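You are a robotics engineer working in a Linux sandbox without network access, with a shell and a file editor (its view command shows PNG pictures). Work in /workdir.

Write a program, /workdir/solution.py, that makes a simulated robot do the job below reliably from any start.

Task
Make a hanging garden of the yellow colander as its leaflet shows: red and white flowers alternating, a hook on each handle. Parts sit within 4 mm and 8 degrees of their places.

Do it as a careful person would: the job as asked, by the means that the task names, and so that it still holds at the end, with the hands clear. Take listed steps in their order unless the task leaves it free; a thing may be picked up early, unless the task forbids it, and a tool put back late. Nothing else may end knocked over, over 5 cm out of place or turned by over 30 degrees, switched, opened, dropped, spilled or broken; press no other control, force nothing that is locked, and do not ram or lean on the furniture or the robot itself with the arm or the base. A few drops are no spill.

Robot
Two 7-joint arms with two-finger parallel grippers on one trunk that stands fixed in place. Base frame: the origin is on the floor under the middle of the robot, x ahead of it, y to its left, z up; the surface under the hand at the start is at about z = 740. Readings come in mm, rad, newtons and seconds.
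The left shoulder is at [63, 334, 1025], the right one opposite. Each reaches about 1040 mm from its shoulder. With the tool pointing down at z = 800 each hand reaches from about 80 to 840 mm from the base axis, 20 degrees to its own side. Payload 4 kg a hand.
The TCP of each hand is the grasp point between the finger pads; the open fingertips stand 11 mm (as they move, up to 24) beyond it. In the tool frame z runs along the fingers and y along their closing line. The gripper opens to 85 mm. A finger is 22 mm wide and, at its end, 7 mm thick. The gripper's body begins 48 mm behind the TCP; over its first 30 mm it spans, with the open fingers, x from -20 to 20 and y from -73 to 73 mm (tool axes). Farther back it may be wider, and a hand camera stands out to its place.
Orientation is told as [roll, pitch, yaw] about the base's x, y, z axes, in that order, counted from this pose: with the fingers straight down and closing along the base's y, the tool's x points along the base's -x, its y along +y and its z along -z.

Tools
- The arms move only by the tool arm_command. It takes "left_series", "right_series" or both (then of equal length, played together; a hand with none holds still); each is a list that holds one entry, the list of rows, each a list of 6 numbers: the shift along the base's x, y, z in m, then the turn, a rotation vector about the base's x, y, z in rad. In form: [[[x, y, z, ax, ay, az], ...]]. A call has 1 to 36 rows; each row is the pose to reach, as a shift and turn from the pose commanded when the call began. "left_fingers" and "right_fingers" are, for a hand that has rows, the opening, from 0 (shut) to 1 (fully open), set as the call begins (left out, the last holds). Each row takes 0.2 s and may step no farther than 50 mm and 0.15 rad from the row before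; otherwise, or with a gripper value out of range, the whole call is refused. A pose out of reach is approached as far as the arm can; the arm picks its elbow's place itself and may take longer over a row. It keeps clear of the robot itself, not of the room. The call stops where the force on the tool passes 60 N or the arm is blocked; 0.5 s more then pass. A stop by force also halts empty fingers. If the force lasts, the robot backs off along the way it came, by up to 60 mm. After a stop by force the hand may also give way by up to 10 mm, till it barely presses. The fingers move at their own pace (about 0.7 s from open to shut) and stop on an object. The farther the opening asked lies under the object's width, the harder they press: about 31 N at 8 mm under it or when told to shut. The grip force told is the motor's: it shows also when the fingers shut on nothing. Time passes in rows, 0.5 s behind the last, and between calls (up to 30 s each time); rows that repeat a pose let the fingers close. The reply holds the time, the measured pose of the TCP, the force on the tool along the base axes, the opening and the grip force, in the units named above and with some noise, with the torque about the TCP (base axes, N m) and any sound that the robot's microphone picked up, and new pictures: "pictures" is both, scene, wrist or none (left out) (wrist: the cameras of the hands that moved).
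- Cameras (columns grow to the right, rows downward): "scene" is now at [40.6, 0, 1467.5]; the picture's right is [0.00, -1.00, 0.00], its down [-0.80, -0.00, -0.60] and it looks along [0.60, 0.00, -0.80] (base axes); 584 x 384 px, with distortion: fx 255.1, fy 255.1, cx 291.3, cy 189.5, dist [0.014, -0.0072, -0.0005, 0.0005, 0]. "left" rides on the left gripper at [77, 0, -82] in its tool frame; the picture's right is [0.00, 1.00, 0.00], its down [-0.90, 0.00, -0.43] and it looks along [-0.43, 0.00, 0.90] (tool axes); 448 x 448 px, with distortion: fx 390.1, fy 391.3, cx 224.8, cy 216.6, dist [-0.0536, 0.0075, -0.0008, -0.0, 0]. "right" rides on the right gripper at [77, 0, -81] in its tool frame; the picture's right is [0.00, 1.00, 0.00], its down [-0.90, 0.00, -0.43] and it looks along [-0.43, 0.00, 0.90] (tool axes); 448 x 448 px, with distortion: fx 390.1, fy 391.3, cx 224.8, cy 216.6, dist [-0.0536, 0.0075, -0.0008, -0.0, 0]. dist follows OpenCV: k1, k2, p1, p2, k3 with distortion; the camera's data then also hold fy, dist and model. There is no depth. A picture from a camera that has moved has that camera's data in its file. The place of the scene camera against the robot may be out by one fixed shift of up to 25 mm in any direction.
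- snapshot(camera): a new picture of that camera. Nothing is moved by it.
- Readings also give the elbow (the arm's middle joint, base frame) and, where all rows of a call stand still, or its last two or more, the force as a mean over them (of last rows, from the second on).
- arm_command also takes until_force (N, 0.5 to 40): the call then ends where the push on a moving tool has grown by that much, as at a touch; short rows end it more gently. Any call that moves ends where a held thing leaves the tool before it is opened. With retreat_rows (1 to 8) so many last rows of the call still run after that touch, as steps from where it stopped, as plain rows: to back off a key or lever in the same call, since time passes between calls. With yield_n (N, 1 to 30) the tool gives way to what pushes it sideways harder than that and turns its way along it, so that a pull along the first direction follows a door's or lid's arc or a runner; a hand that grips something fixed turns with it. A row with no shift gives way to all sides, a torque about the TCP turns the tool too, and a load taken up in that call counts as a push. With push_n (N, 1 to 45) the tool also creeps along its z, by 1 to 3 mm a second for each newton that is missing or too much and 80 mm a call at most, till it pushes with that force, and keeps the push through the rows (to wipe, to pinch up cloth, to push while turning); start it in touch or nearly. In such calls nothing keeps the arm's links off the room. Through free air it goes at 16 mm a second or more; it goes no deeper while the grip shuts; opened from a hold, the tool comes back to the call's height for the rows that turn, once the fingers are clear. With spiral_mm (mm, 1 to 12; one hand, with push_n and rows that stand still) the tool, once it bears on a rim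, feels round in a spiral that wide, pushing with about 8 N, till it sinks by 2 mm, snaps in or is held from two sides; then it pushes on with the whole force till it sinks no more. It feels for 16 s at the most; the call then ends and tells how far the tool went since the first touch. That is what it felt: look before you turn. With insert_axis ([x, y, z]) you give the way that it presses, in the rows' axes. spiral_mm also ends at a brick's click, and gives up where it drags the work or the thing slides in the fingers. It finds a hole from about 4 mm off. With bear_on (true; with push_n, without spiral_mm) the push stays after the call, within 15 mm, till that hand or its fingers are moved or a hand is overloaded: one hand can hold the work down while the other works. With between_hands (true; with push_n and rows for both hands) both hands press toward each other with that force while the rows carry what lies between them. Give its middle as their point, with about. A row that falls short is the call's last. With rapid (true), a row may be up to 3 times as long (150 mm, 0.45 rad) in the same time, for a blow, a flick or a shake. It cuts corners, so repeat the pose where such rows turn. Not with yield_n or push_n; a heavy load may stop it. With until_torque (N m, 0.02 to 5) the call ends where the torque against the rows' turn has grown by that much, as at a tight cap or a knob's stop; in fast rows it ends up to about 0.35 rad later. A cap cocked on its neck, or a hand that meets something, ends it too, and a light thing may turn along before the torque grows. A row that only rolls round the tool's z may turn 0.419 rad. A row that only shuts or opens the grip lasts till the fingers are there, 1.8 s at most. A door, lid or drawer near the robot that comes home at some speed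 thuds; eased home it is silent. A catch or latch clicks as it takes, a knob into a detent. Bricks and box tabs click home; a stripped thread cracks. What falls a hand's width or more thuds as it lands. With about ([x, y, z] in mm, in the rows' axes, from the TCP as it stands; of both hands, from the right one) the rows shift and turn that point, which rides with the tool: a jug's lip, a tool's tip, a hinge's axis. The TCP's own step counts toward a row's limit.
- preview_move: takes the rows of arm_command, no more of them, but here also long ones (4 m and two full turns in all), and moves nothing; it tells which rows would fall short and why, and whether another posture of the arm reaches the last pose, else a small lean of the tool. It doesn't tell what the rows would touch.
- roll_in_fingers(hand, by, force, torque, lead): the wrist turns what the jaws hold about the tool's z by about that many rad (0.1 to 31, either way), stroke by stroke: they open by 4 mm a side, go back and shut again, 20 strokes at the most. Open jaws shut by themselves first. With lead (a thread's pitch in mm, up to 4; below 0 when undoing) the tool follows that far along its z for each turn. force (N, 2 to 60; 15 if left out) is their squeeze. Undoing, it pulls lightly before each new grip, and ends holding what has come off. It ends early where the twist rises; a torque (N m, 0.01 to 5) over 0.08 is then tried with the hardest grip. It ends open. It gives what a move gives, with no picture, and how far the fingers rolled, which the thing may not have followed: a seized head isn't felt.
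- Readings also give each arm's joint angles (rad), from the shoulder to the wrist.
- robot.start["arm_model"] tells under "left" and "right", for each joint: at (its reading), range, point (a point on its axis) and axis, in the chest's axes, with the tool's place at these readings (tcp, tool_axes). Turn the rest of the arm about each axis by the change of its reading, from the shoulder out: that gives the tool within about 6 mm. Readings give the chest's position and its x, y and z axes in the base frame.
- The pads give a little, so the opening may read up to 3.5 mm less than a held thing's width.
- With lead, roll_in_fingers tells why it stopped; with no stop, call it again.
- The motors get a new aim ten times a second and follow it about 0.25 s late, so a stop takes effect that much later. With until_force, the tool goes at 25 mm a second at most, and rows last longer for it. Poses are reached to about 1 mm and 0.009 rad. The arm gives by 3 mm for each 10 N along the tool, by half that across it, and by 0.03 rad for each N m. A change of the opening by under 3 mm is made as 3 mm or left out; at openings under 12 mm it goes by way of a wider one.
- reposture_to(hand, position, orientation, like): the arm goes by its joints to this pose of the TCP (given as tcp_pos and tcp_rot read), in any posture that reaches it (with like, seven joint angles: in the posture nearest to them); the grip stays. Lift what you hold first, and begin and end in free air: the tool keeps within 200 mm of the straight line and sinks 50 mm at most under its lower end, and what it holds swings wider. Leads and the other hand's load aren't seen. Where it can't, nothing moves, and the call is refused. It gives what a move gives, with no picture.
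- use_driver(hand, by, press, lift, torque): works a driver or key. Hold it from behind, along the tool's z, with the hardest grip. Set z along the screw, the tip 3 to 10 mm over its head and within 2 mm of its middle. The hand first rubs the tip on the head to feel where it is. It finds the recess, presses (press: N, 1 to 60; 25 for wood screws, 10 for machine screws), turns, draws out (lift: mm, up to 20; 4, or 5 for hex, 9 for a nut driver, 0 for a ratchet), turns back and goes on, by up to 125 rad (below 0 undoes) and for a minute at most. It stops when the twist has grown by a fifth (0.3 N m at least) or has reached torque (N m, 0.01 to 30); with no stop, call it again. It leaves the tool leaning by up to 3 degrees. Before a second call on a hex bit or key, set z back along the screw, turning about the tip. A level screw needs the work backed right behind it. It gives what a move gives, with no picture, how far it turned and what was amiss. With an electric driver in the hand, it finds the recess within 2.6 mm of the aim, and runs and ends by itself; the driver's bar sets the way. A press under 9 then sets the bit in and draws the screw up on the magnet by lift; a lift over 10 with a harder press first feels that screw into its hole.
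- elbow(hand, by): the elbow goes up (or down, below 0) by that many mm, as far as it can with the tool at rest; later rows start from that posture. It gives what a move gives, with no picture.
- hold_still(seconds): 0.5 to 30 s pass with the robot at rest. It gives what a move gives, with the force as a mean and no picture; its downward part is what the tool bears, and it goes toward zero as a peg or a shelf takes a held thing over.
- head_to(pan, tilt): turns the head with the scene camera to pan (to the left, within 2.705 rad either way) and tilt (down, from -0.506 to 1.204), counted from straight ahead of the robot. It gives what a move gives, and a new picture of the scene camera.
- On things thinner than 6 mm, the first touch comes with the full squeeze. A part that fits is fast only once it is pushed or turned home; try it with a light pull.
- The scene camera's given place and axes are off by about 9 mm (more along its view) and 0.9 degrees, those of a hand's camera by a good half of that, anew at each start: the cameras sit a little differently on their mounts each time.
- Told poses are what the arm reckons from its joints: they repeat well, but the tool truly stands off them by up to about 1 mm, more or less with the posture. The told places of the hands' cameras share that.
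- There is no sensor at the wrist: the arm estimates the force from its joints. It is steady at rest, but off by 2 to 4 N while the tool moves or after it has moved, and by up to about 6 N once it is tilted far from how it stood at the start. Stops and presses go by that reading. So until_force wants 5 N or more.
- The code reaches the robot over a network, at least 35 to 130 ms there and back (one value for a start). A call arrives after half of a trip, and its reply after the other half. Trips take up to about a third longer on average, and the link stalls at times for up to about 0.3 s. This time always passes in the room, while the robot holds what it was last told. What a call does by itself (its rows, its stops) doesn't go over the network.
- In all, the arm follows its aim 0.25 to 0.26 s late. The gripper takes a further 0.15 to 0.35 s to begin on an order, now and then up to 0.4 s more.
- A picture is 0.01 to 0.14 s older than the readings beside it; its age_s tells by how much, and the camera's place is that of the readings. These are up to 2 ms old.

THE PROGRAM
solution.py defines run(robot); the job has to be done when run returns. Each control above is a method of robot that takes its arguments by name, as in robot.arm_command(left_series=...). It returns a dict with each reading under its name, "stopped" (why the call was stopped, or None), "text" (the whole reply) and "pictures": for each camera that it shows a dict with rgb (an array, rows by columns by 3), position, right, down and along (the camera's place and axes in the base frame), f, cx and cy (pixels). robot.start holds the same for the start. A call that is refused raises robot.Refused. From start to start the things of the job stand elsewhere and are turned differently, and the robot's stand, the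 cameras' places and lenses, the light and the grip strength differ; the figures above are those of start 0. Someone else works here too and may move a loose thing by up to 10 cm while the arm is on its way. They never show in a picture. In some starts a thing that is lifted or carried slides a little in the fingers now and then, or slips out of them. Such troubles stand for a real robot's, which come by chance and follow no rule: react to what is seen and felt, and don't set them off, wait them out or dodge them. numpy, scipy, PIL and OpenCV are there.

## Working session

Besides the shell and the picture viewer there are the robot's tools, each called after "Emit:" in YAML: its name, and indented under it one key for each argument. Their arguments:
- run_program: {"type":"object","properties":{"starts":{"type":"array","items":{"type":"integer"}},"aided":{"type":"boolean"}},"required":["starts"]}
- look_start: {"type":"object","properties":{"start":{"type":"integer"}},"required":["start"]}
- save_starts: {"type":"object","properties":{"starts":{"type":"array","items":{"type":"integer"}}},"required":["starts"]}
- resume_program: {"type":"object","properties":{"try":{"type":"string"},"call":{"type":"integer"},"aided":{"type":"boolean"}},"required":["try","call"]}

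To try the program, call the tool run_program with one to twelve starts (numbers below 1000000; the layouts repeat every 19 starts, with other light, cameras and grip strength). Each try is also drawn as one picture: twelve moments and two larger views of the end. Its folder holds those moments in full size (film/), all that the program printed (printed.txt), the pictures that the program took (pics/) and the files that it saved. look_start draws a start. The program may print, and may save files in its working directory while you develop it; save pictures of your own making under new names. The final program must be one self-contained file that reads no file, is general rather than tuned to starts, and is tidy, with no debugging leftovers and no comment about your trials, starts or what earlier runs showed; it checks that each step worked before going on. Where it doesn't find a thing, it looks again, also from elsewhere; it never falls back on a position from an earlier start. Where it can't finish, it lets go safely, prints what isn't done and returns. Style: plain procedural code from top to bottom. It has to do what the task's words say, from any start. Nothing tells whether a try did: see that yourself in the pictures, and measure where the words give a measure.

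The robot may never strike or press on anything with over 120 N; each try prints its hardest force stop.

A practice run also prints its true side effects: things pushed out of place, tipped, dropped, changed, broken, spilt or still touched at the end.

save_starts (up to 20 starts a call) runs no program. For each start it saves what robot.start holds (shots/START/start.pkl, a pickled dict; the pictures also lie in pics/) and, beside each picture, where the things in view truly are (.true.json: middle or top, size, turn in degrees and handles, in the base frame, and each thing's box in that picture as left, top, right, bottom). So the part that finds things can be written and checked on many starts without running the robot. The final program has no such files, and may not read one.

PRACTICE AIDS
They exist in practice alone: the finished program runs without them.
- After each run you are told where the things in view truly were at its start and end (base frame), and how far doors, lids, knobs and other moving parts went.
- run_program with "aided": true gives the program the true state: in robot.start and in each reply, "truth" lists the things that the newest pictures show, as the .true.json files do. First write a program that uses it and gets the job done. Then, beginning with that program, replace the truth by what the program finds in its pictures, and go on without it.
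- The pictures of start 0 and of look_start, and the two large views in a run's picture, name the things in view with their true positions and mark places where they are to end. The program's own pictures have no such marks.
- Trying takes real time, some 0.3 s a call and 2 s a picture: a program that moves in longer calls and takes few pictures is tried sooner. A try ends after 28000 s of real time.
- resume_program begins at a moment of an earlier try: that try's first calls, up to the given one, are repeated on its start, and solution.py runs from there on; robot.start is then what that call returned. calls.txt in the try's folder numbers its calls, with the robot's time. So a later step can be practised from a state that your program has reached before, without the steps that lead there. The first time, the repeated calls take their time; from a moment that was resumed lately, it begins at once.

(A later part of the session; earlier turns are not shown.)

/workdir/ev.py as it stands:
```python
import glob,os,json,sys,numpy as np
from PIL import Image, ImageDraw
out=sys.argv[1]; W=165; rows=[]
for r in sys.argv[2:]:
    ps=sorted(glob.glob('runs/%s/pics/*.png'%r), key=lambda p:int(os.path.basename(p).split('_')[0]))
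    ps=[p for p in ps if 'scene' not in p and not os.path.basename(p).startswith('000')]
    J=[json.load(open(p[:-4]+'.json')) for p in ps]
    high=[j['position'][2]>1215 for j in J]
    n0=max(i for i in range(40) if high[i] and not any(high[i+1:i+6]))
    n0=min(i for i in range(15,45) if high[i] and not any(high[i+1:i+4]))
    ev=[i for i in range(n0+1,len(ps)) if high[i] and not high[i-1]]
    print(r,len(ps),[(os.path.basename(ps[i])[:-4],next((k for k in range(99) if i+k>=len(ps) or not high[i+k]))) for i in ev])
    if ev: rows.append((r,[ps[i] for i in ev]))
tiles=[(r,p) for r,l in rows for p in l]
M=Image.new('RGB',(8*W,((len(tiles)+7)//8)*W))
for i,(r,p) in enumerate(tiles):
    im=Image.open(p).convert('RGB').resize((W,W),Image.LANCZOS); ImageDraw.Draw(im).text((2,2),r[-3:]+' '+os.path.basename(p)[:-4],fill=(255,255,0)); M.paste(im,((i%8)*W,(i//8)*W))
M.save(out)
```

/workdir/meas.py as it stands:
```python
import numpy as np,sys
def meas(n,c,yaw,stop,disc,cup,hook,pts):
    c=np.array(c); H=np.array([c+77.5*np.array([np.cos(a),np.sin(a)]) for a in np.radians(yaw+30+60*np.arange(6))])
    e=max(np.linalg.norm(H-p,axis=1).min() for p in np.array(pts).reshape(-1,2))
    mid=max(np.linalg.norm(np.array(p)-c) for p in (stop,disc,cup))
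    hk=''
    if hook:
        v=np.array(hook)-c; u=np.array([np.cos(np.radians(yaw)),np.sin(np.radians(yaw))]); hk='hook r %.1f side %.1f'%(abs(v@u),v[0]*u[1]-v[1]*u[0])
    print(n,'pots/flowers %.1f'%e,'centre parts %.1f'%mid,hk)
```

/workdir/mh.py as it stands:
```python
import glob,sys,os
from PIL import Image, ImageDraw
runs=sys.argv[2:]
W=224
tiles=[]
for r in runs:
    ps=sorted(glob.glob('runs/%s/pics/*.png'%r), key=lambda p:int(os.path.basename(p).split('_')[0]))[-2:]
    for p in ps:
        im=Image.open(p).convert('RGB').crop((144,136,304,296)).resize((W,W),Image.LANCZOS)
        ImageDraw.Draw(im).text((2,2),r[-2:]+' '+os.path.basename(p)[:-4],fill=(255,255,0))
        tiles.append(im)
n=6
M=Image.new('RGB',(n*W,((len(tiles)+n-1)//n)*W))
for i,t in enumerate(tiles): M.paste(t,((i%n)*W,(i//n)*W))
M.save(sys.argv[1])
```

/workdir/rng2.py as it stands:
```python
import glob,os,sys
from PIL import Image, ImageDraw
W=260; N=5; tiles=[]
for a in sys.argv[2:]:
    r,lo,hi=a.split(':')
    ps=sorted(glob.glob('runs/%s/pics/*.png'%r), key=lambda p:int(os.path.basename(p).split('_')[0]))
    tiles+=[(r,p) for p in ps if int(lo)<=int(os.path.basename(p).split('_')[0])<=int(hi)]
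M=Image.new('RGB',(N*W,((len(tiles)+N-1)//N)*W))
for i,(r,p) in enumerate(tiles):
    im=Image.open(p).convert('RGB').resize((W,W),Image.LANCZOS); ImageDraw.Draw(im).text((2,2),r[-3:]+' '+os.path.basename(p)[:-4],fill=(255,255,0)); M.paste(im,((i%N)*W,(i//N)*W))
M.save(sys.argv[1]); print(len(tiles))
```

Emit:
run_program:
  starts: [182,193,194,195,196,197,198,199,200,201,202,203]

```text
start 182: the program ran to its end; ended at 1037 s after 655 calls; force stops 0; side effects: none; picture: runs/090_start182/film.png
truly, at the start (base frame, mm): yellow colander middle [474.0, 114.0, 805.0], turned 175.0 degrees; blue cup stopper middle [759.0, 601.0, 756.0], turned 86.0 degrees; cork pot disc middle [479.0, 401.0, 751.0], turned -12.0 degrees; clay watering cup middle [761.0, 430.0, 780.0], turned -130.0 degrees; round drain pad middle [689.0, 318.0, 750.0], turned 138.0 degrees; white flower plug middle [837.0, -352.0, 788.0], turned 145.0 degrees; red flower plug middle [480.0, -493.0, 788.0], turned -23.0 degrees; little clay pot middle [428.0, -321.0, 767.0], turned 98.0 degrees; white flower plug middle [723.0, -294.0, 788.0], turned 68.0 degrees; little clay pot middle [544.0, -97.0, 767.0], turned -67.0 degrees; red flower plug middle [588.0, -449.0, 788.0], turned -2.0 degrees; little clay pot middle [374.0, -73.0, 767.0], turned -28.0 degrees; large steel hook middle [696.0, -123.0, 770.0], turned -82.0 degrees; little clay pot middle [566.0, -354.0, 767.0], turned 106.0 degrees; red flower plug middle [533.0, -255.0, 788.0], turned -66.0 degrees; little clay pot middle [811.0, -246.0, 767.0], turned -128.0 degrees
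truly, at the end (base frame, mm): yellow colander middle [473.0, 113.0, 805.0], turned 174.0 degrees; blue cup stopper middle [471.0, 114.0, 911.0], turned 36.0 degrees; cork pot disc middle [473.0, 114.0, 875.0], turned -66.0 degrees; clay watering cup middle [472.0, 114.0, 864.0], turned -175.0 degrees; white flower plug middle [544.0, 145.0, 882.0], turned -146.0 degrees; red flower plug middle [535.0, 67.0, 882.0], turned 116.0 degrees; little clay pot middle [412.0, 159.0, 857.0], turned 86.0 degrees; white flower plug middle [465.0, 37.0, 882.0], turned 137.0 degrees; little clay pot middle [543.0, 145.0, 857.0], turned -17.0 degrees; red flower plug middle [402.0, 84.0, 882.0], turned 29.0 degrees; little clay pot middle [480.0, 190.0, 857.0], turned 82.0 degrees; large steel hook middle [336.0, 127.0, 845.0], turned 174.0 degrees; little clay pot middle [402.0, 83.0, 857.0], turned 174.0 degrees; red flower plug middle [481.0, 191.0, 882.0], turned 54.0 degrees; little clay pot middle [466.0, 37.0, 857.0], turned -59.0 degrees; little clay pot middle [536.0, 68.0, 857.0], turned 132.0 degrees
The hanging garden is finished.

start 193: the program ran to its end; ended at 1052 s after 660 calls; force stops 0; side effects: none; picture: runs/090_start193/film.png
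truly, at the start (base frame, mm): yellow colander middle [584.0, 60.0, 805.0], turned -90.0 degrees; blue cup stopper middle [747.0, 543.0, 756.0], turned 10.0 degrees; cork pot disc middle [495.0, 392.0, 751.0], turned -92.0 degrees; clay watering cup middle [753.0, 194.0, 780.0], turned -154.0 degrees; round drain pad middle [758.0, 391.0, 750.0], turned 127.0 degrees; white flower plug middle [412.0, -71.0, 788.0], turned -26.0 degrees; red flower plug middle [836.0, -376.0, 788.0], turned -171.0 degrees; little clay pot middle [565.0, -260.0, 767.0], turned -111.0 degrees; white flower plug middle [524.0, -347.0, 788.0], turned -3.0 degrees; little clay pot middle [891.0, -234.0, 767.0], turned 70.0 degrees; red flower plug middle [681.0, -148.0, 788.0], turned 117.0 degrees; little clay pot middle [327.0, 18.0, 767.0], turned 76.0 degrees; large steel hook middle [766.0, -207.0, 770.0], turned -98.0 degrees; little clay pot middle [646.0, -473.0, 767.0], turned -149.0 degrees; red flower plug middle [794.0, -479.0, 788.0], turned 99.0 degrees; little clay pot middle [679.0, -223.0, 767.0], turned -89.0 degrees
truly, at the end (base frame, mm): yellow colander middle [584.0, 60.0, 805.0], turned -90.0 degrees; blue cup stopper middle [585.0, 59.0, 911.0], turned -40.0 degrees; cork pot disc middle [584.0, 60.0, 875.0], turned -150.0 degrees; clay watering cup middle [584.0, 60.0, 864.0], turned 176.0 degrees; white flower plug middle [508.0, 60.0, 882.0], turned -46.0 degrees; red flower plug middle [545.0, 126.0, 882.0], turned 149.0 degrees; little clay pot middle [621.0, -6.0, 857.0], turned -34.0 degrees; white flower plug middle [622.0, -7.0, 882.0], turned 97.0 degrees; little clay pot middle [546.0, -7.0, 857.0], turned 97.0 degrees; red flower plug middle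 [547.0, -6.0, 882.0], turned 145.0 degrees; little clay pot middle [623.0, 127.0, 857.0], turned -173.0 degrees; large steel hook middle [584.0, -75.0, 845.0], turned -90.0 degrees; little clay pot middle [545.0, 127.0, 857.0], turned -10.0 degrees; red flower plug middle [661.0, 60.0, 882.0], turned 168.0 degrees; little clay pot middle [507.0, 60.0, 857.0], turned -149.0 degrees; little clay pot middle [661.0, 60.0, 857.0], turned -104.0 degrees
The hanging garden is finished.

start 194: the program ran to its end; ended at 1087 s after 653 calls; force stops 0; side effects: none; picture: runs/090_start194/film.png
truly, at the start (base frame, mm): yellow colander middle [503.0, 137.0, 805.0], turned -179.0 degrees; blue cup stopper middle [867.0, 507.0, 756.0], turned 99.0 degrees; cork pot disc middle [482.0, 464.0, 751.0], turned 138.0 degrees; clay watering cup middle [895.0, 424.0, 780.0], turned 180.0 degrees; round drain pad middle [737.0, 363.0, 750.0], turned -17.0 degrees; white flower plug middle [725.0, -354.0, 788.0], turned -50.0 degrees; red flower plug middle [557.0, -187.0, 788.0], turned -177.0 degrees; little clay pot middle [433.0, -306.0, 767.0], turned -142.0 degrees; white flower plug middle [537.0, -299.0, 788.0], turned -84.0 degrees; little clay pot middle [526.0, -416.0, 767.0], turned -167.0 degrees; red flower plug middle [676.0, -83.0, 788.0], turned -119.0 degrees; little clay pot middle [644.0, -219.0, 767.0], turned -94.0 degrees; large steel hook middle [758.0, -135.0, 770.0], turned -95.0 degrees; little clay pot middle [716.0, 44.0, 767.0], turned 17.0 degrees; red flower plug middle [872.0, -149.0, 788.0], turned 175.0 degrees; little clay pot middle [620.0, -320.0, 767.0], turned 151.0 degrees
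truly, at the end (base frame, mm): yellow colander middle [503.0, 137.0, 805.0], turned -179.0 degrees; blue cup stopper middle [504.0, 137.0, 911.0], turned 89.0 degrees; cork pot disc middle [503.0, 137.0, 875.0], turned 121.0 degrees; clay watering cup middle [503.0, 138.0, 864.0], turned -170.0 degrees; white flower plug middle [502.0, 214.0, 882.0], turned -19.0 degrees; red flower plug middle [435.0, 174.0, 882.0], turned 154.0 degrees; little clay pot middle [505.0, 59.0, 857.0], turned -64.0 degrees; white flower plug middle [571.0, 100.0, 882.0], turned 16.0 degrees; little clay pot middle [437.0, 97.0, 857.0], turned -127.0 degrees; red flower plug middle [570.0, 178.0, 882.0], turned -108.0 degrees; little clay pot middle [571.0, 100.0, 857.0], turned -147.0 degrees; large steel hook middle [367.0, 134.0, 845.0], turned -179.0 degrees; little clay pot middle [569.0, 178.0, 857.0], turned 87.0 degrees; red flower plug middle [505.0, 60.0, 882.0], turned -115.0 degrees; little clay pot middle [434.0, 175.0, 857.0], turned 129.0 degrees; little clay pot middle [501.0, 215.0, 857.0], turned -138.0 degrees
The hanging garden is finished.

start 195: the program ran to its end; ended at 1143 s after 713 calls; force stops 0; side effects: none; picture: runs/090_start195/film.png
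truly, at the start (base frame, mm): yellow colander middle [421.0, -19.0, 805.0], turned -3.0 degrees; blue cup stopper middle [681.0, 296.0, 756.0], turned -110.0 degrees; cork pot disc middle [504.0, 354.0, 751.0], turned 5.0 degrees; clay watering cup middle [624.0, 157.0, 780.0], turned 135.0 degrees; round drain pad middle [865.0, 215.0, 750.0], turned 43.0 degrees; white flower plug middle [647.0, -284.0, 788.0], turned -68.0 degrees; red flower plug middle [601.0, -386.0, 788.0], turned -35.0 degrees; little clay pot middle [519.0, -333.0, 767.0], turned -79.0 degrees; white flower plug middle [489.0, -438.0, 788.0], turned 178.0 degrees; little clay pot middle [913.0, -345.0, 767.0], turned 95.0 degrees; red flower plug middle [666.0, -494.0, 788.0], turned 70.0 degrees; little clay pot middle [601.0, -201.0, 767.0], turned -111.0 degrees; large steel hook middle [756.0, -259.0, 770.0], turned -86.0 degrees; little clay pot middle [747.0, -144.0, 767.0], turned -108.0 degrees; red flower plug middle [779.0, -477.0, 788.0], turned -54.0 degrees; little clay pot middle [420.0, -264.0, 767.0], turned -166.0 degrees
truly, at the end (base frame, mm): yellow colander middle [421.0, -19.0, 805.0], turned -3.0 degrees; blue cup stopper middle [422.0, -18.0, 911.0], turned -148.0 degrees; cork pot disc middle [421.0, -18.0, 875.0], turned -63.0 degrees; clay watering cup middle [421.0, -19.0, 864.0], turned 114.0 degrees; white flower plug middle [419.0, -97.0, 882.0], turned -28.0 degrees; red flower plug middle [487.0, -61.0, 882.0], turned 104.0 degrees; little clay pot middle [418.0, -97.0, 857.0], turned 23.0 degrees; white flower plug middle [356.0, 22.0, 882.0], turned 172.0 degrees; little clay pot middle [353.0, -54.0, 857.0], turned -178.0 degrees; red flower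 plug middle [353.0, -55.0, 882.0], turned 121.0 degrees; little clay pot middle [357.0, 23.0, 857.0], turned -128.0 degrees; large steel hook middle [556.0, -25.0, 845.0], turned -3.0 degrees; little clay pot middle [425.0, 58.0, 857.0], turned -156.0 degrees; red flower plug middle [425.0, 58.0, 882.0], turned 85.0 degrees; little clay pot middle [486.0, -62.0, 857.0], turned 131.0 degrees; little clay pot middle [490.0, 17.0, 857.0], turned 95.0 degrees
The hanging garden is finished.

start 196: the program ran to its end; ended at 1072 s after 664 calls; force stops 0; side effects: none; picture: runs/090_start196/film.png
truly, at the start (base frame, mm): yellow colander middle [481.0, 98.0, 805.0], turned 115.0 degrees; blue cup stopper middle [704.0, 38.0, 756.0], turned -156.0 degrees; cork pot disc middle [506.0, 450.0, 751.0], turned 100.0 degrees; clay watering cup middle [738.0, 134.0, 780.0], turned 52.0 degrees; round drain pad middle [713.0, 297.0, 750.0], turned 51.0 degrees; white flower plug middle [756.0, -452.0, 788.0], turned -115.0 degrees; red flower plug middle [391.0, -166.0, 788.0], turned 17.0 degrees; little clay pot middle [511.0, -139.0, 767.0], turned -18.0 degrees; white flower plug middle [440.0, -363.0, 788.0], turned 13.0 degrees; little clay pot middle [680.0, -137.0, 767.0], turned -63.0 degrees; red flower plug middle [550.0, -430.0, 788.0], turned 172.0 degrees; little clay pot middle [484.0, -281.0, 767.0], turned 154.0 degrees; large steel hook middle [733.0, -233.0, 770.0], turned -80.0 degrees; little clay pot middle [822.0, -234.0, 767.0], turned 90.0 degrees; red flower plug middle [744.0, -48.0, 788.0], turned -8.0 degrees; little clay pot middle [629.0, -357.0, 767.0], turned 82.0 degrees
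truly, at the end (base frame, mm): yellow colander middle [481.0, 98.0, 805.0], turned 115.0 degrees; blue cup stopper middle [482.0, 98.0, 911.0], turned -137.0 degrees; cork pot disc middle [481.0, 98.0, 875.0], turned 54.0 degrees; clay watering cup middle [481.0, 98.0, 864.0], turned 41.0 degrees; white flower plug middle [489.0, 174.0, 882.0], turned 25.0 degrees; red flower plug middle [475.0, 20.0, 882.0], turned 55.0 degrees; little clay pot middle [544.0, 52.0, 857.0], turned 85.0 degrees; white flower plug middle [411.0, 66.0, 882.0], turned 53.0 degrees; little clay pot middle [551.0, 129.0, 857.0], turned -15.0 degrees; red flower plug middle [552.0, 129.0, 882.0], turned -108.0 degrees; little clay pot middle [418.0, 142.0, 857.0], turned 104.0 degrees; large steel hook middle [538.0, -26.0, 846.0], turned -64.0 degrees; little clay pot middle [489.0, 175.0, 857.0], turned 179.0 degrees; red flower plug middle [419.0, 142.0, 882.0], turned -48.0 degrees; little clay pot middle [474.0, 21.0, 857.0], turned -145.0 degrees; little clay pot middle [411.0, 65.0, 857.0], turned -16.0 degrees
The hanging garden is finished.

start 197: the program ran to its end; ended at 1087 s after 659 calls; force stops 0; side effects: none; picture: runs/090_start197/film.png
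truly, at the start (base frame, mm): yellow colander middle [547.0, 55.0, 805.0], turned -93.0 degrees; cork pot disc middle [490.0, 434.0, 751.0], turned -114.0 degrees; clay watering cup middle [768.0, 336.0, 780.0], turned 55.0 degrees; round drain pad middle [819.0, 502.0, 750.0], turned -61.0 degrees; white flower plug middle [565.0, -351.0, 788.0], turned 18.0 degrees; red flower plug middle [388.0, -291.0, 788.0], turned -176.0 degrees; little clay pot middle [372.0, -155.0, 767.0], turned 156.0 degrees; white flower plug middle [665.0, -511.0, 788.0], turned -90.0 degrees; little clay pot middle [740.0, 22.0, 767.0], turned 65.0 degrees; red flower plug middle [627.0, -256.0, 788.0], turned -140.0 degrees; little clay pot middle [822.0, -319.0, 767.0], turned 43.0 degrees; large steel hook middle [731.0, -266.0, 770.0], turned -104.0 degrees; little clay pot middle [613.0, -162.0, 767.0], turned 91.0 degrees; red flower plug middle [407.0, -452.0, 788.0], turned 122.0 degrees; little clay pot middle [738.0, -147.0, 767.0], turned -103.0 degrees; little clay pot middle [528.0, -175.0, 767.0], turned 152.0 degrees
truly, at the end (base frame, mm): yellow colander middle [547.0, 55.0, 805.0], turned -93.0 degrees; blue cup stopper middle [546.0, 54.0, 911.0], turned -112.0 degrees; cork pot disc middle [547.0, 56.0, 875.0], turned -153.0 degrees; clay watering cup middle [547.0, 56.0, 864.0], turned 29.0 degrees; white flower plug middle [589.0, 121.0, 882.0], turned 25.0 degrees; red flower plug middle [505.0, -9.0, 882.0], turned -165.0 degrees; little clay pot middle [511.0, 124.0, 857.0], turned -98.0 degrees; white flower plug middle [581.0, -13.0, 882.0], turned 27.0 degrees; little clay pot middle [624.0, 51.0, 857.0], turned 53.0 degrees; red flower plug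 middle [512.0, 124.0, 882.0], turned -159.0 degrees; little clay pot middle [471.0, 60.0, 857.0], turned 81.0 degrees; large steel hook middle [541.0, -83.0, 845.0], turned -93.0 degrees; little clay pot middle [504.0, -9.0, 857.0], turned 70.0 degrees; red flower plug middle [625.0, 51.0, 882.0], turned 101.0 degrees; little clay pot middle [589.0, 121.0, 857.0], turned -14.0 degrees; little clay pot middle [581.0, -13.0, 857.0], turned -117.0 degrees
The hanging garden is finished.

start 198: the program ran to its end; ended at 1096 s after 674 calls; force stops 0; side effects: none; picture: runs/090_start198/film.png
truly, at the start (base frame, mm): yellow colander middle [565.0, 90.0, 805.0], turned -92.0 degrees; blue cup stopper middle [752.0, 276.0, 756.0], turned 129.0 degrees; cork pot disc middle [523.0, 412.0, 751.0], turned -21.0 degrees; clay watering cup middle [735.0, 355.0, 780.0], turned 94.0 degrees; round drain pad middle [758.0, 522.0, 750.0], turned -2.0 degrees; white flower plug middle [415.0, -329.0, 788.0], turned -79.0 degrees; red flower plug middle [812.0, -382.0, 788.0], turned 75.0 degrees; little clay pot middle [332.0, -206.0, 767.0], turned -111.0 degrees; white flower plug middle [684.0, -451.0, 788.0], turned -173.0 degrees; little clay pot middle [539.0, -229.0, 767.0], turned -173.0 degrees; red flower plug middle [639.0, -340.0, 788.0], turned -58.0 degrees; little clay pot middle [445.0, -140.0, 767.0], turned -162.0 degrees; large steel hook middle [733.0, -220.0, 770.0], turned -103.0 degrees; little clay pot middle [702.0, -108.0, 767.0], turned 78.0 degrees; red flower plug middle [893.0, -284.0, 788.0], turned -49.0 degrees; little clay pot middle [519.0, -312.0, 767.0], turned 169.0 degrees
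truly, at the end (base frame, mm): yellow colander middle [565.0, 90.0, 805.0], turned -92.0 degrees; blue cup stopper middle [566.0, 89.0, 911.0], turned 99.0 degrees; cork pot disc middle [565.0, 89.0, 875.0], turned -32.0 degrees; clay watering cup middle [566.0, 90.0, 864.0], turned 65.0 degrees; white flower plug middle [490.0, 92.0, 882.0], turned -80.0 degrees; red flower plug middle [643.0, 86.0, 882.0], turned 135.0 degrees; little clay pot middle [525.0, 24.0, 857.0], turned -2.0 degrees; white flower plug middle [606.0, 156.0, 882.0], turned -145.0 degrees; little clay pot middle [602.0, 21.0, 857.0], turned -93.0 degrees; red flower plug middle [529.0, 158.0, 882.0], turned -84.0 degrees; little clay pot middle [528.0, 158.0, 857.0], turned -61.0 degrees; large steel hook middle [560.0, -48.0, 845.0], turned -92.0 degrees; little clay pot middle [606.0, 155.0, 857.0], turned 158.0 degrees; red flower plug middle [525.0, 24.0, 882.0], turned 13.0 degrees; little clay pot middle [489.0, 92.0, 857.0], turned 180.0 degrees; little clay pot middle [642.0, 87.0, 857.0], turned -149.0 degrees
The hanging garden is finished.

start 199: the program ran to its end; ended at 1098 s after 643 calls; force stops 0; side effects: none; picture: runs/090_start199/film.png
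truly, at the start (base frame, mm): yellow colander middle [510.0, -134.0, 805.0], turned 165.0 degrees; blue cup stopper middle [884.0, 152.0, 756.0], turned 153.0 degrees; cork pot disc middle [478.0, 232.0, 751.0], turned -65.0 degrees; clay watering cup middle [828.0, 326.0, 780.0], turned -173.0 degrees; round drain pad middle [707.0, 273.0, 750.0], turned -86.0 degrees; white flower plug middle [694.0, -576.0, 788.0], turned -95.0 degrees; red flower plug middle [497.0, -471.0, 788.0], turned -44.0 degrees; little clay pot middle [837.0, -508.0, 767.0], turned -78.0 degrees; white flower plug middle [592.0, -560.0, 788.0], turned -80.0 degrees; little clay pot middle [639.0, -341.0, 767.0], turned 96.0 degrees; red flower plug middle [416.0, -600.0, 788.0], turned -135.0 degrees; little clay pot middle [387.0, -356.0, 767.0], turned 15.0 degrees; large steel hook middle [734.0, -361.0, 770.0], turned -94.0 degrees; little clay pot middle [726.0, -685.0, 767.0], turned -120.0 degrees; red flower plug middle [689.0, -503.0, 788.0], turned -87.0 degrees; little clay pot middle [607.0, -433.0, 767.0], turned 42.0 degrees
truly, at the end (base frame, mm): yellow colander middle [510.0, -134.0, 805.0], turned 165.0 degrees; blue cup stopper middle [512.0, -134.0, 911.0], turned 164.0 degrees; cork pot disc middle [510.0, -135.0, 875.0], turned -75.0 degrees; clay watering cup middle [511.0, -135.0, 864.0], turned 137.0 degrees; white flower plug middle [491.0, -210.0, 882.0], turned 34.0 degrees; red flower plug middle [529.0, -59.0, 882.0], turned 97.0 degrees; little clay pot middle [437.0, -155.0, 857.0], turned -9.0 degrees; white flower plug middle [456.0, -81.0, 882.0], turned -90.0 degrees; little clay pot middle [530.0, -59.0, 857.0], turned -173.0 degrees; red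 flower plug middle [565.0, -190.0, 882.0], turned 24.0 degrees; little clay pot middle [455.0, -81.0, 857.0], turned -16.0 degrees; little clay pot middle [565.0, -190.0, 857.0], turned -150.0 degrees; red flower plug middle [437.0, -155.0, 882.0], turned -47.0 degrees; little clay pot middle [585.0, -114.0, 857.0], turned 71.0 degrees; little clay pot middle [491.0, -209.0, 857.0], turned -134.0 degrees; white flower plug middle [586.0, -113.0, 882.0], turned 178.0 degrees
The hanging garden is finished.

start 200: the program ran to its end; ended at 1219 s after 745 calls; force stops 0; side effects: none; picture: runs/090_start200/film.png
truly, at the start (base frame, mm): yellow colander middle [525.0, -61.0, 805.0], turned -180.0 degrees; blue cup stopper middle [462.0, 189.0, 756.0], turned -86.0 degrees; cork pot disc middle [811.0, 294.0, 751.0], turned 81.0 degrees; clay watering cup middle [558.0, 404.0, 780.0], turned -52.0 degrees; round drain pad middle [729.0, 50.0, 750.0], turned -70.0 degrees; white flower plug middle [665.0, -608.0, 788.0], turned 140.0 degrees; red flower plug middle [481.0, -244.0, 788.0], turned 99.0 degrees; little clay pot middle [516.0, -629.0, 767.0], turned 93.0 degrees; white flower plug middle [331.0, -315.0, 788.0], turned 147.0 degrees; little clay pot middle [591.0, -236.0, 767.0], turned -113.0 degrees; red flower plug middle [631.0, -400.0, 788.0], turned -105.0 degrees; little clay pot middle [461.0, -510.0, 767.0], turned 141.0 degrees; large steel hook middle [734.0, -283.0, 770.0], turned -103.0 degrees; little clay pot middle [545.0, -374.0, 767.0], turned 66.0 degrees; red flower plug middle [758.0, -542.0, 788.0], turned -103.0 degrees; little clay pot middle [754.0, -626.0, 767.0], turned 1.0 degrees
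truly, at the end (base frame, mm): yellow colander middle [525.0, -61.0, 805.0], turned -180.0 degrees; blue cup stopper middle [526.0, -63.0, 911.0], turned -107.0 degrees; cork pot disc middle [525.0, -62.0, 875.0], turned 61.0 degrees; clay watering cup middle [525.0, -62.0, 864.0], turned -151.0 degrees; white flower plug middle [594.0, -100.0, 882.0], turned 104.0 degrees; red flower plug middle [459.0, -23.0, 882.0], turned 65.0 degrees; little clay pot middle [593.0, -99.0, 857.0], turned 73.0 degrees; white flower plug middle [460.0, -101.0, 882.0], turned 87.0 degrees; little clay pot middle [527.0, -139.0, 857.0], turned -124.0 degrees; red flower plug middle [527.0, -138.0, 882.0], turned -56.0 degrees; little clay pot middle [524.0, 16.0, 857.0], turned -88.0 degrees; large steel hook middle [390.0, -62.0, 845.0], turned 180.0 degrees; little clay pot middle [459.0, -101.0, 857.0], turned 112.0 degrees; red flower plug middle [593.0, -21.0, 882.0], turned -46.0 degrees; little clay pot middle [458.0, -24.0, 857.0], turned 24.0 degrees; little clay pot middle [592.0, -21.0, 857.0], turned -39.0 degrees
The hanging garden is finished.

start 201: the program ran to its end; ended at 1041 s after 657 calls; force stops 0; side effects: none; picture: runs/090_start201/film.png
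truly, at the start (base frame, mm): yellow colander middle [474.0, 114.0, 805.0], turned 175.0 degrees; blue cup stopper middle [759.0, 601.0, 756.0], turned 86.0 degrees; cork pot disc middle [479.0, 401.0, 751.0], turned -12.0 degrees; clay watering cup middle [761.0, 430.0, 780.0], turned -130.0 degrees; round drain pad middle [689.0, 318.0, 750.0], turned 138.0 degrees; white flower plug middle [837.0, -352.0, 788.0], turned 145.0 degrees; red flower plug middle [480.0, -493.0, 788.0], turned -23.0 degrees; little clay pot middle [428.0, -321.0, 767.0], turned 98.0 degrees; white flower plug middle [723.0, -294.0, 788.0], turned 68.0 degrees; little clay pot middle [544.0, -97.0, 767.0], turned -67.0 degrees; red flower plug middle [588.0, -449.0, 788.0], turned -2.0 degrees; little clay pot middle [374.0, -73.0, 767.0], turned -28.0 degrees; large steel hook middle [696.0, -123.0, 770.0], turned -82.0 degrees; little clay pot middle [566.0, -354.0, 767.0], turned 106.0 degrees; red flower plug middle [533.0, -255.0, 788.0], turned -66.0 degrees; little clay pot middle [811.0, -246.0, 767.0], turned -128.0 degrees
truly, at the end (base frame, mm): yellow colander middle [474.0, 114.0, 805.0], turned 175.0 degrees; blue cup stopper middle [474.0, 113.0, 911.0], turned 36.0 degrees; cork pot disc middle [474.0, 114.0, 875.0], turned -65.0 degrees; clay watering cup middle [474.0, 113.0, 864.0], turned -171.0 degrees; white flower plug middle [544.0, 146.0, 882.0], turned -145.0 degrees; red flower plug middle [536.0, 68.0, 882.0], turned 118.0 degrees; little clay pot middle [411.0, 157.0, 857.0], turned 79.0 degrees; white flower plug middle [411.0, 156.0, 882.0], turned 49.0 degrees; little clay pot middle [543.0, 145.0, 857.0], turned -16.0 degrees; red flower plug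 middle [404.0, 80.0, 882.0], turned 40.0 degrees; little clay pot middle [480.0, 190.0, 857.0], turned 100.0 degrees; large steel hook middle [337.0, 125.0, 845.0], turned 176.0 degrees; little clay pot middle [404.0, 81.0, 857.0], turned 174.0 degrees; red flower plug middle [480.0, 189.0, 882.0], turned 56.0 degrees; little clay pot middle [467.0, 36.0, 857.0], turned -58.0 degrees; little clay pot middle [536.0, 69.0, 857.0], turned 144.0 degrees
The hanging garden is finished.

start 202: the program ran to its end; ended at 1262 s after 741 calls; force stops 0; side effects: none; picture: runs/090_start202/film.png
truly, at the start (base frame, mm): yellow colander middle [544.0, -33.0, 805.0], turned -90.0 degrees; blue cup stopper middle [754.0, 174.0, 756.0], turned 9.0 degrees; cork pot disc middle [432.0, 281.0, 751.0], turned 174.0 degrees; clay watering cup middle [735.0, 409.0, 780.0], turned 178.0 degrees; round drain pad middle [753.0, 290.0, 750.0], turned -14.0 degrees; white flower plug middle [889.0, -385.0, 788.0], turned 39.0 degrees; red flower plug middle [393.0, -401.0, 788.0], turned -24.0 degrees; little clay pot middle [370.0, -549.0, 767.0], turned -58.0 degrees; white flower plug middle [482.0, -504.0, 788.0], turned 152.0 degrees; little clay pot middle [669.0, -483.0, 767.0], turned 143.0 degrees; red flower plug middle [718.0, -186.0, 788.0], turned 77.0 degrees; little clay pot middle [455.0, -294.0, 767.0], turned -134.0 degrees; large steel hook middle [759.0, -408.0, 770.0], turned -92.0 degrees; little clay pot middle [651.0, -302.0, 767.0], turned -91.0 degrees; red flower plug middle [680.0, -619.0, 788.0], turned 52.0 degrees; little clay pot middle [486.0, -613.0, 767.0], turned 175.0 degrees
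truly, at the end (base frame, mm): yellow colander middle [544.0, -33.0, 805.0], turned -90.0 degrees; blue cup stopper middle [544.0, -32.0, 911.0], turned -1.0 degrees; cork pot disc middle [543.0, -32.0, 875.0], turned 150.0 degrees; clay watering cup middle [544.0, -33.0, 864.0], turned 129.0 degrees; white flower plug middle [466.0, -32.0, 882.0], turned 21.0 degrees; red flower plug middle [505.0, -98.0, 882.0], turned 85.0 degrees; little clay pot middle [505.0, 34.0, 857.0], turned -56.0 degrees; white flower plug middle [583.0, 36.0, 882.0], turned -168.0 degrees; little clay pot middle [622.0, -32.0, 857.0], turned 133.0 degrees; red flower plug middle [622.0, -33.0, 882.0], turned 32.0 degrees; little clay pot middle [505.0, -98.0, 857.0], turned 44.0 degrees; large steel hook middle [545.0, 104.0, 845.0], turned 89.0 degrees; little clay pot middle [583.0, 35.0, 857.0], turned -31.0 degrees; red flower plug middle [505.0, 34.0, 882.0], turned 35.0 degrees; little clay pot middle [582.0, -100.0, 857.0], turned 146.0 degrees; little clay pot middle [466.0, -32.0, 857.0], turned -111.0 degrees
The hanging garden is finished.

start 203: the program ran to its end; ended at 1370 s after 824 calls; force stops 0; side effects: none; picture: runs/090_start203/film.png
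truly, at the start (base frame, mm): yellow colander middle [588.0, -21.0, 805.0], turned -77.0 degrees; blue cup stopper middle [842.0, 270.0, 756.0], turned -118.0 degrees; cork pot disc middle [557.0, 298.0, 751.0], turned 89.0 degrees; clay watering cup middle [743.0, 300.0, 780.0], turned -100.0 degrees; round drain pad middle [784.0, 441.0, 750.0], turned -36.0 degrees; white flower plug middle [783.0, -515.0, 788.0], turned -173.0 degrees; red flower plug middle [847.0, -341.0, 788.0], turned 18.0 degrees; little clay pot middle [522.0, -541.0, 767.0], turned 171.0 degrees; white flower plug middle [416.0, -454.0, 788.0], turned 146.0 degrees; little clay pot middle [560.0, -292.0, 767.0], turned -91.0 degrees; red flower plug middle [521.0, -411.0, 788.0], turned -25.0 degrees; little clay pot middle [395.0, -338.0, 767.0], turned -99.0 degrees; large steel hook middle [762.0, -318.0, 770.0], turned -90.0 degrees; little clay pot middle [703.0, -234.0, 767.0], turned 174.0 degrees; red flower plug middle [630.0, -372.0, 788.0], turned -88.0 degrees; little clay pot middle [601.0, -527.0, 767.0], turned -90.0 degrees
truly, at the end (base frame, mm): yellow colander middle [588.0, -21.0, 805.0], turned -77.0 degrees; blue cup stopper middle [590.0, -21.0, 911.0], turned -120.0 degrees; cork pot disc middle [589.0, -22.0, 875.0], turned 104.0 degrees; clay watering cup middle [589.0, -22.0, 864.0], turned -119.0 degrees; white flower plug middle [641.0, -77.0, 882.0], turned -84.0 degrees; red flower plug middle [536.0, 34.0, 882.0], turned -15.0 degrees; little clay pot middle [641.0, -78.0, 857.0], turned 126.0 degrees; white flower plug middle [610.0, 53.0, 882.0], turned -84.0 degrees; little clay pot middle [610.0, 52.0, 857.0], turned 0.0 degrees; red flower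 plug middle [665.0, -3.0, 882.0], turned 45.0 degrees; little clay pot middle [567.0, -95.0, 857.0], turned -45.0 degrees; little clay pot middle [536.0, 34.0, 857.0], turned 135.0 degrees; red flower plug middle [567.0, -95.0, 882.0], turned -28.0 degrees; little clay pot middle [664.0, -3.0, 857.0], turned -52.0 degrees; little clay pot middle [514.0, -40.0, 857.0], turned -8.0 degrees; white flower plug middle [514.0, -40.0, 882.0], turned -65.0 degrees
The hanging garden is finished.
```

```bash
cd /workdir && python - <<'E'
from meas import meas
meas(182,(473,113),174,(471,114),(473,114),(472,114),(336,127),[544,145,535,67,412,159,465,37,543,145,402,84,480,190,402,83,481,191,466,37,536,68])
meas(193,(584,60),-90,(585,59),(584,60),(584,60),(584,-75),[508,60,545,126,621,-6,622,-7,546,-7,547,-6,623,127,545,127,661,60,507,60,661,60])
meas(194,(503,137),-179,(504,137),(503,137),(503,138),(367,134),[502,214,435,174,505,59,571,100,437,97,570,178,571,100,569,178,505,60,434,175,501,215])
meas(195,(421,-19),-3,(422,-18),(421,-18),(421,-19),(556,-25),[419,-97,487,-61,418,-97,356,22,353,-54,353,-55,357,23,425,58,425,58,486,-62,490,17])
meas(196,(481,98),115,(482,98),(481,98),(481,98),(538,-26),[489,174,475,20,544,52,411,66,551,129,552,129,418,142,489,175,419,142,474,21,411,65])
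meas(197,(547,55),-93,(546,54),(547,56),(547,56),(541,-83),[589,121,505,-9,511,124,581,-13,624,51,512,124,471,60,504,-9,625,51,589,121,581,-13])
meas(198,(565,90),-92,(566,89),(565,89),(566,90),(560,-48),[490,92,643,86,525,24,606,156,602,21,529,158,528,158,606,155,525,24,489,92,642,87])
meas(199,(510,-134),165,(512,-134),(510,-135),(511,-135),None,[491,-210,529,-59,437,-155,456,-81,530,-59,565,-190,455,-81,565,-190,437,-155,585,-114,491,-209,586,-113])
meas(200,(525,-61),-180,(526,-63),(525,-62),(525,-62),(390,-62),[594,-100,459,-23,593,-99,460,-101,527,-139,527,-138,524,16,459,-101,593,-21,458,-24,592,-21])
meas(201,(474,114),175,(474,113),(474,114),(474,113),(337,125),[544,146,536,68,411,157,411,156,543,145,404,80,480,190,404,81,480,189,467,36,536,69])
meas(202,(544,-33),-90,(544,-32),(543,-32),(544,-33),(545,104),[466,-32,505,-98,505,34,583,36,622,-32,622,-33,505,-98,583,35,505,34,582,-100,466,-32])
meas(203,(588,-21),-77,(590,-21),(589,-22),(589,-22),None,[641,-77,536,34,641,-78,610,53,610,52,665,-3,567,-95,536,34,567,-95,664,-3,514,-40,514,-40])
E
R="090_start182 090_start193 090_start194 090_start195 090_start196 090_start197 090_start198 090_start199 090_start200 090_start201 090_start202 090_start203"
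python mh.py /tmp/h.png $R; python ev.py /tmp/a.png $R
```

```text
182 pots/flowers 2.5 centre parts 2.2 hook r 137.7 side -0.4
193 pots/flowers 2.1 centre parts 1.4 hook r 135.0 side 0.0
194 pots/flowers 1.3 centre parts 1.0 hook r 136.0 side -0.6
195 pots/flowers 2.1 centre parts 1.4 hook r 135.1 side -1.1
196 pots/flowers 1.9 centre parts 1.0 hook r 136.5 side -0.7
197 pots/flowers 1.7 centre parts 1.4 hook r 138.1 side -1.2
198 pots/flowers 2.6 centre parts 1.4 hook r 138.1 side 0.2
199 pots/flowers 2.1 centre parts 2.0 
200 pots/flowers 2.5 centre parts 2.2 hook r 135.0 side -1.0
201 pots/flowers 2.5 centre parts 1.0 hook r 137.4 side -1.0
202 pots/flowers 2.1 centre parts 1.4 hook r 137.0 side -1.0
203 pots/flowers 2.2 centre parts 2.0 
090_start182 127 [('697_right', 1)]
090_start193 127 [('700_right', 1)]
090_start194 127 [('181_left', 1), ('695_right', 1)]
090_start195 137 [('164_right', 1), ('352_right', 1), ('398_right', 1), ('761_right', 1)]
090_start196 129 [('160_right', 1), ('702_right', 1)]
090_start197 127 [('699_right', 1)]
090_start198 131 [('161_right', 1), ('713_right', 1)]
090_start199 127 [('690_right', 1)]
090_start200 145 [('170_right', 1), ('304_left', 1), ('353_right', 1), ('435_right', 1), ('794_right', 1)]
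090_start201 127 [('701_right', 1)]
090_start202 143 [('163_right', 1), ('282_right', 1), ('340_right', 1), ('424_right', 1), ('586_right', 1), ('785_right', 1)]
090_start203 152 [('173_left', 1), ('584_right', 1), ('618_right', 1), ('654_right', 1), ('867_right', 1)]
```

View /tmp/h.png

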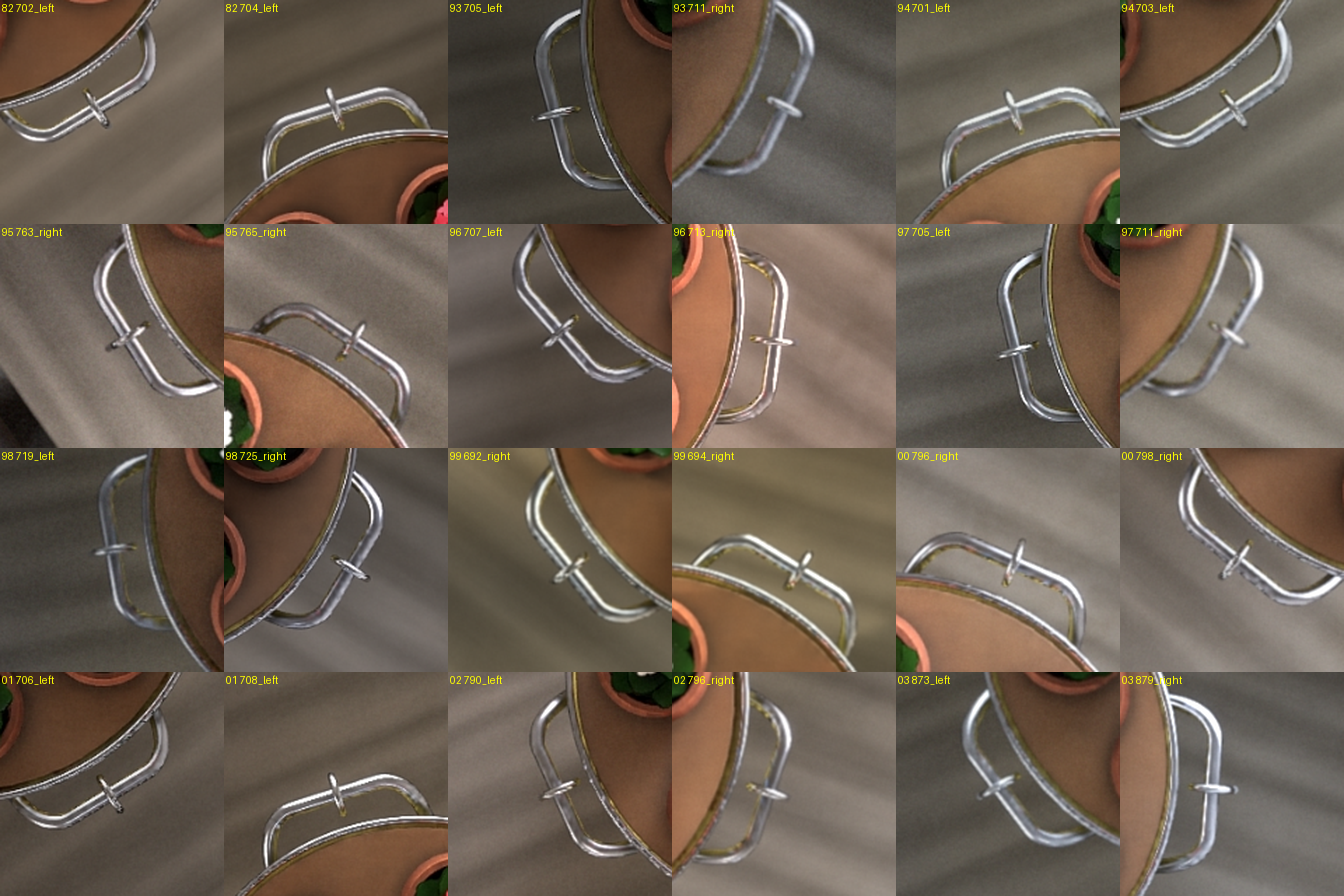

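View /tmp/a.png

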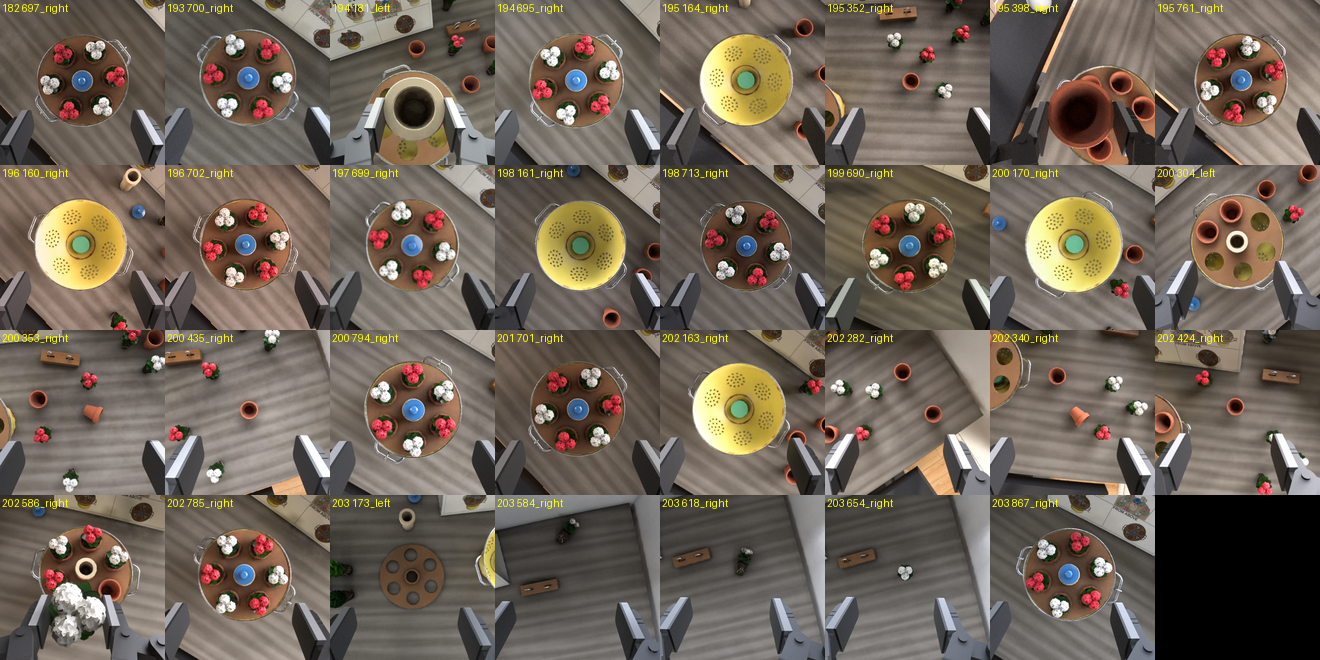

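```bash
cd /workdir && for r in 195 200 202 203; do echo == $r; grep -n -i "left the tool\|thud" runs/090_start$r/calls.txt | cut -c1-200 | head; done; head -3 runs/090_start203/calls.txt | cut -c1-200; python rng2.py /tmp/b.png 090_start195:335:375 090_start200:325:356 090_start202:262:345 090_start203:555:660
```

```text
== 195
== 200
== 202
== 203
1 3.3 s reposture_to
2 6.6 s reposture_to
3 10.6 s reposture_to
49
```

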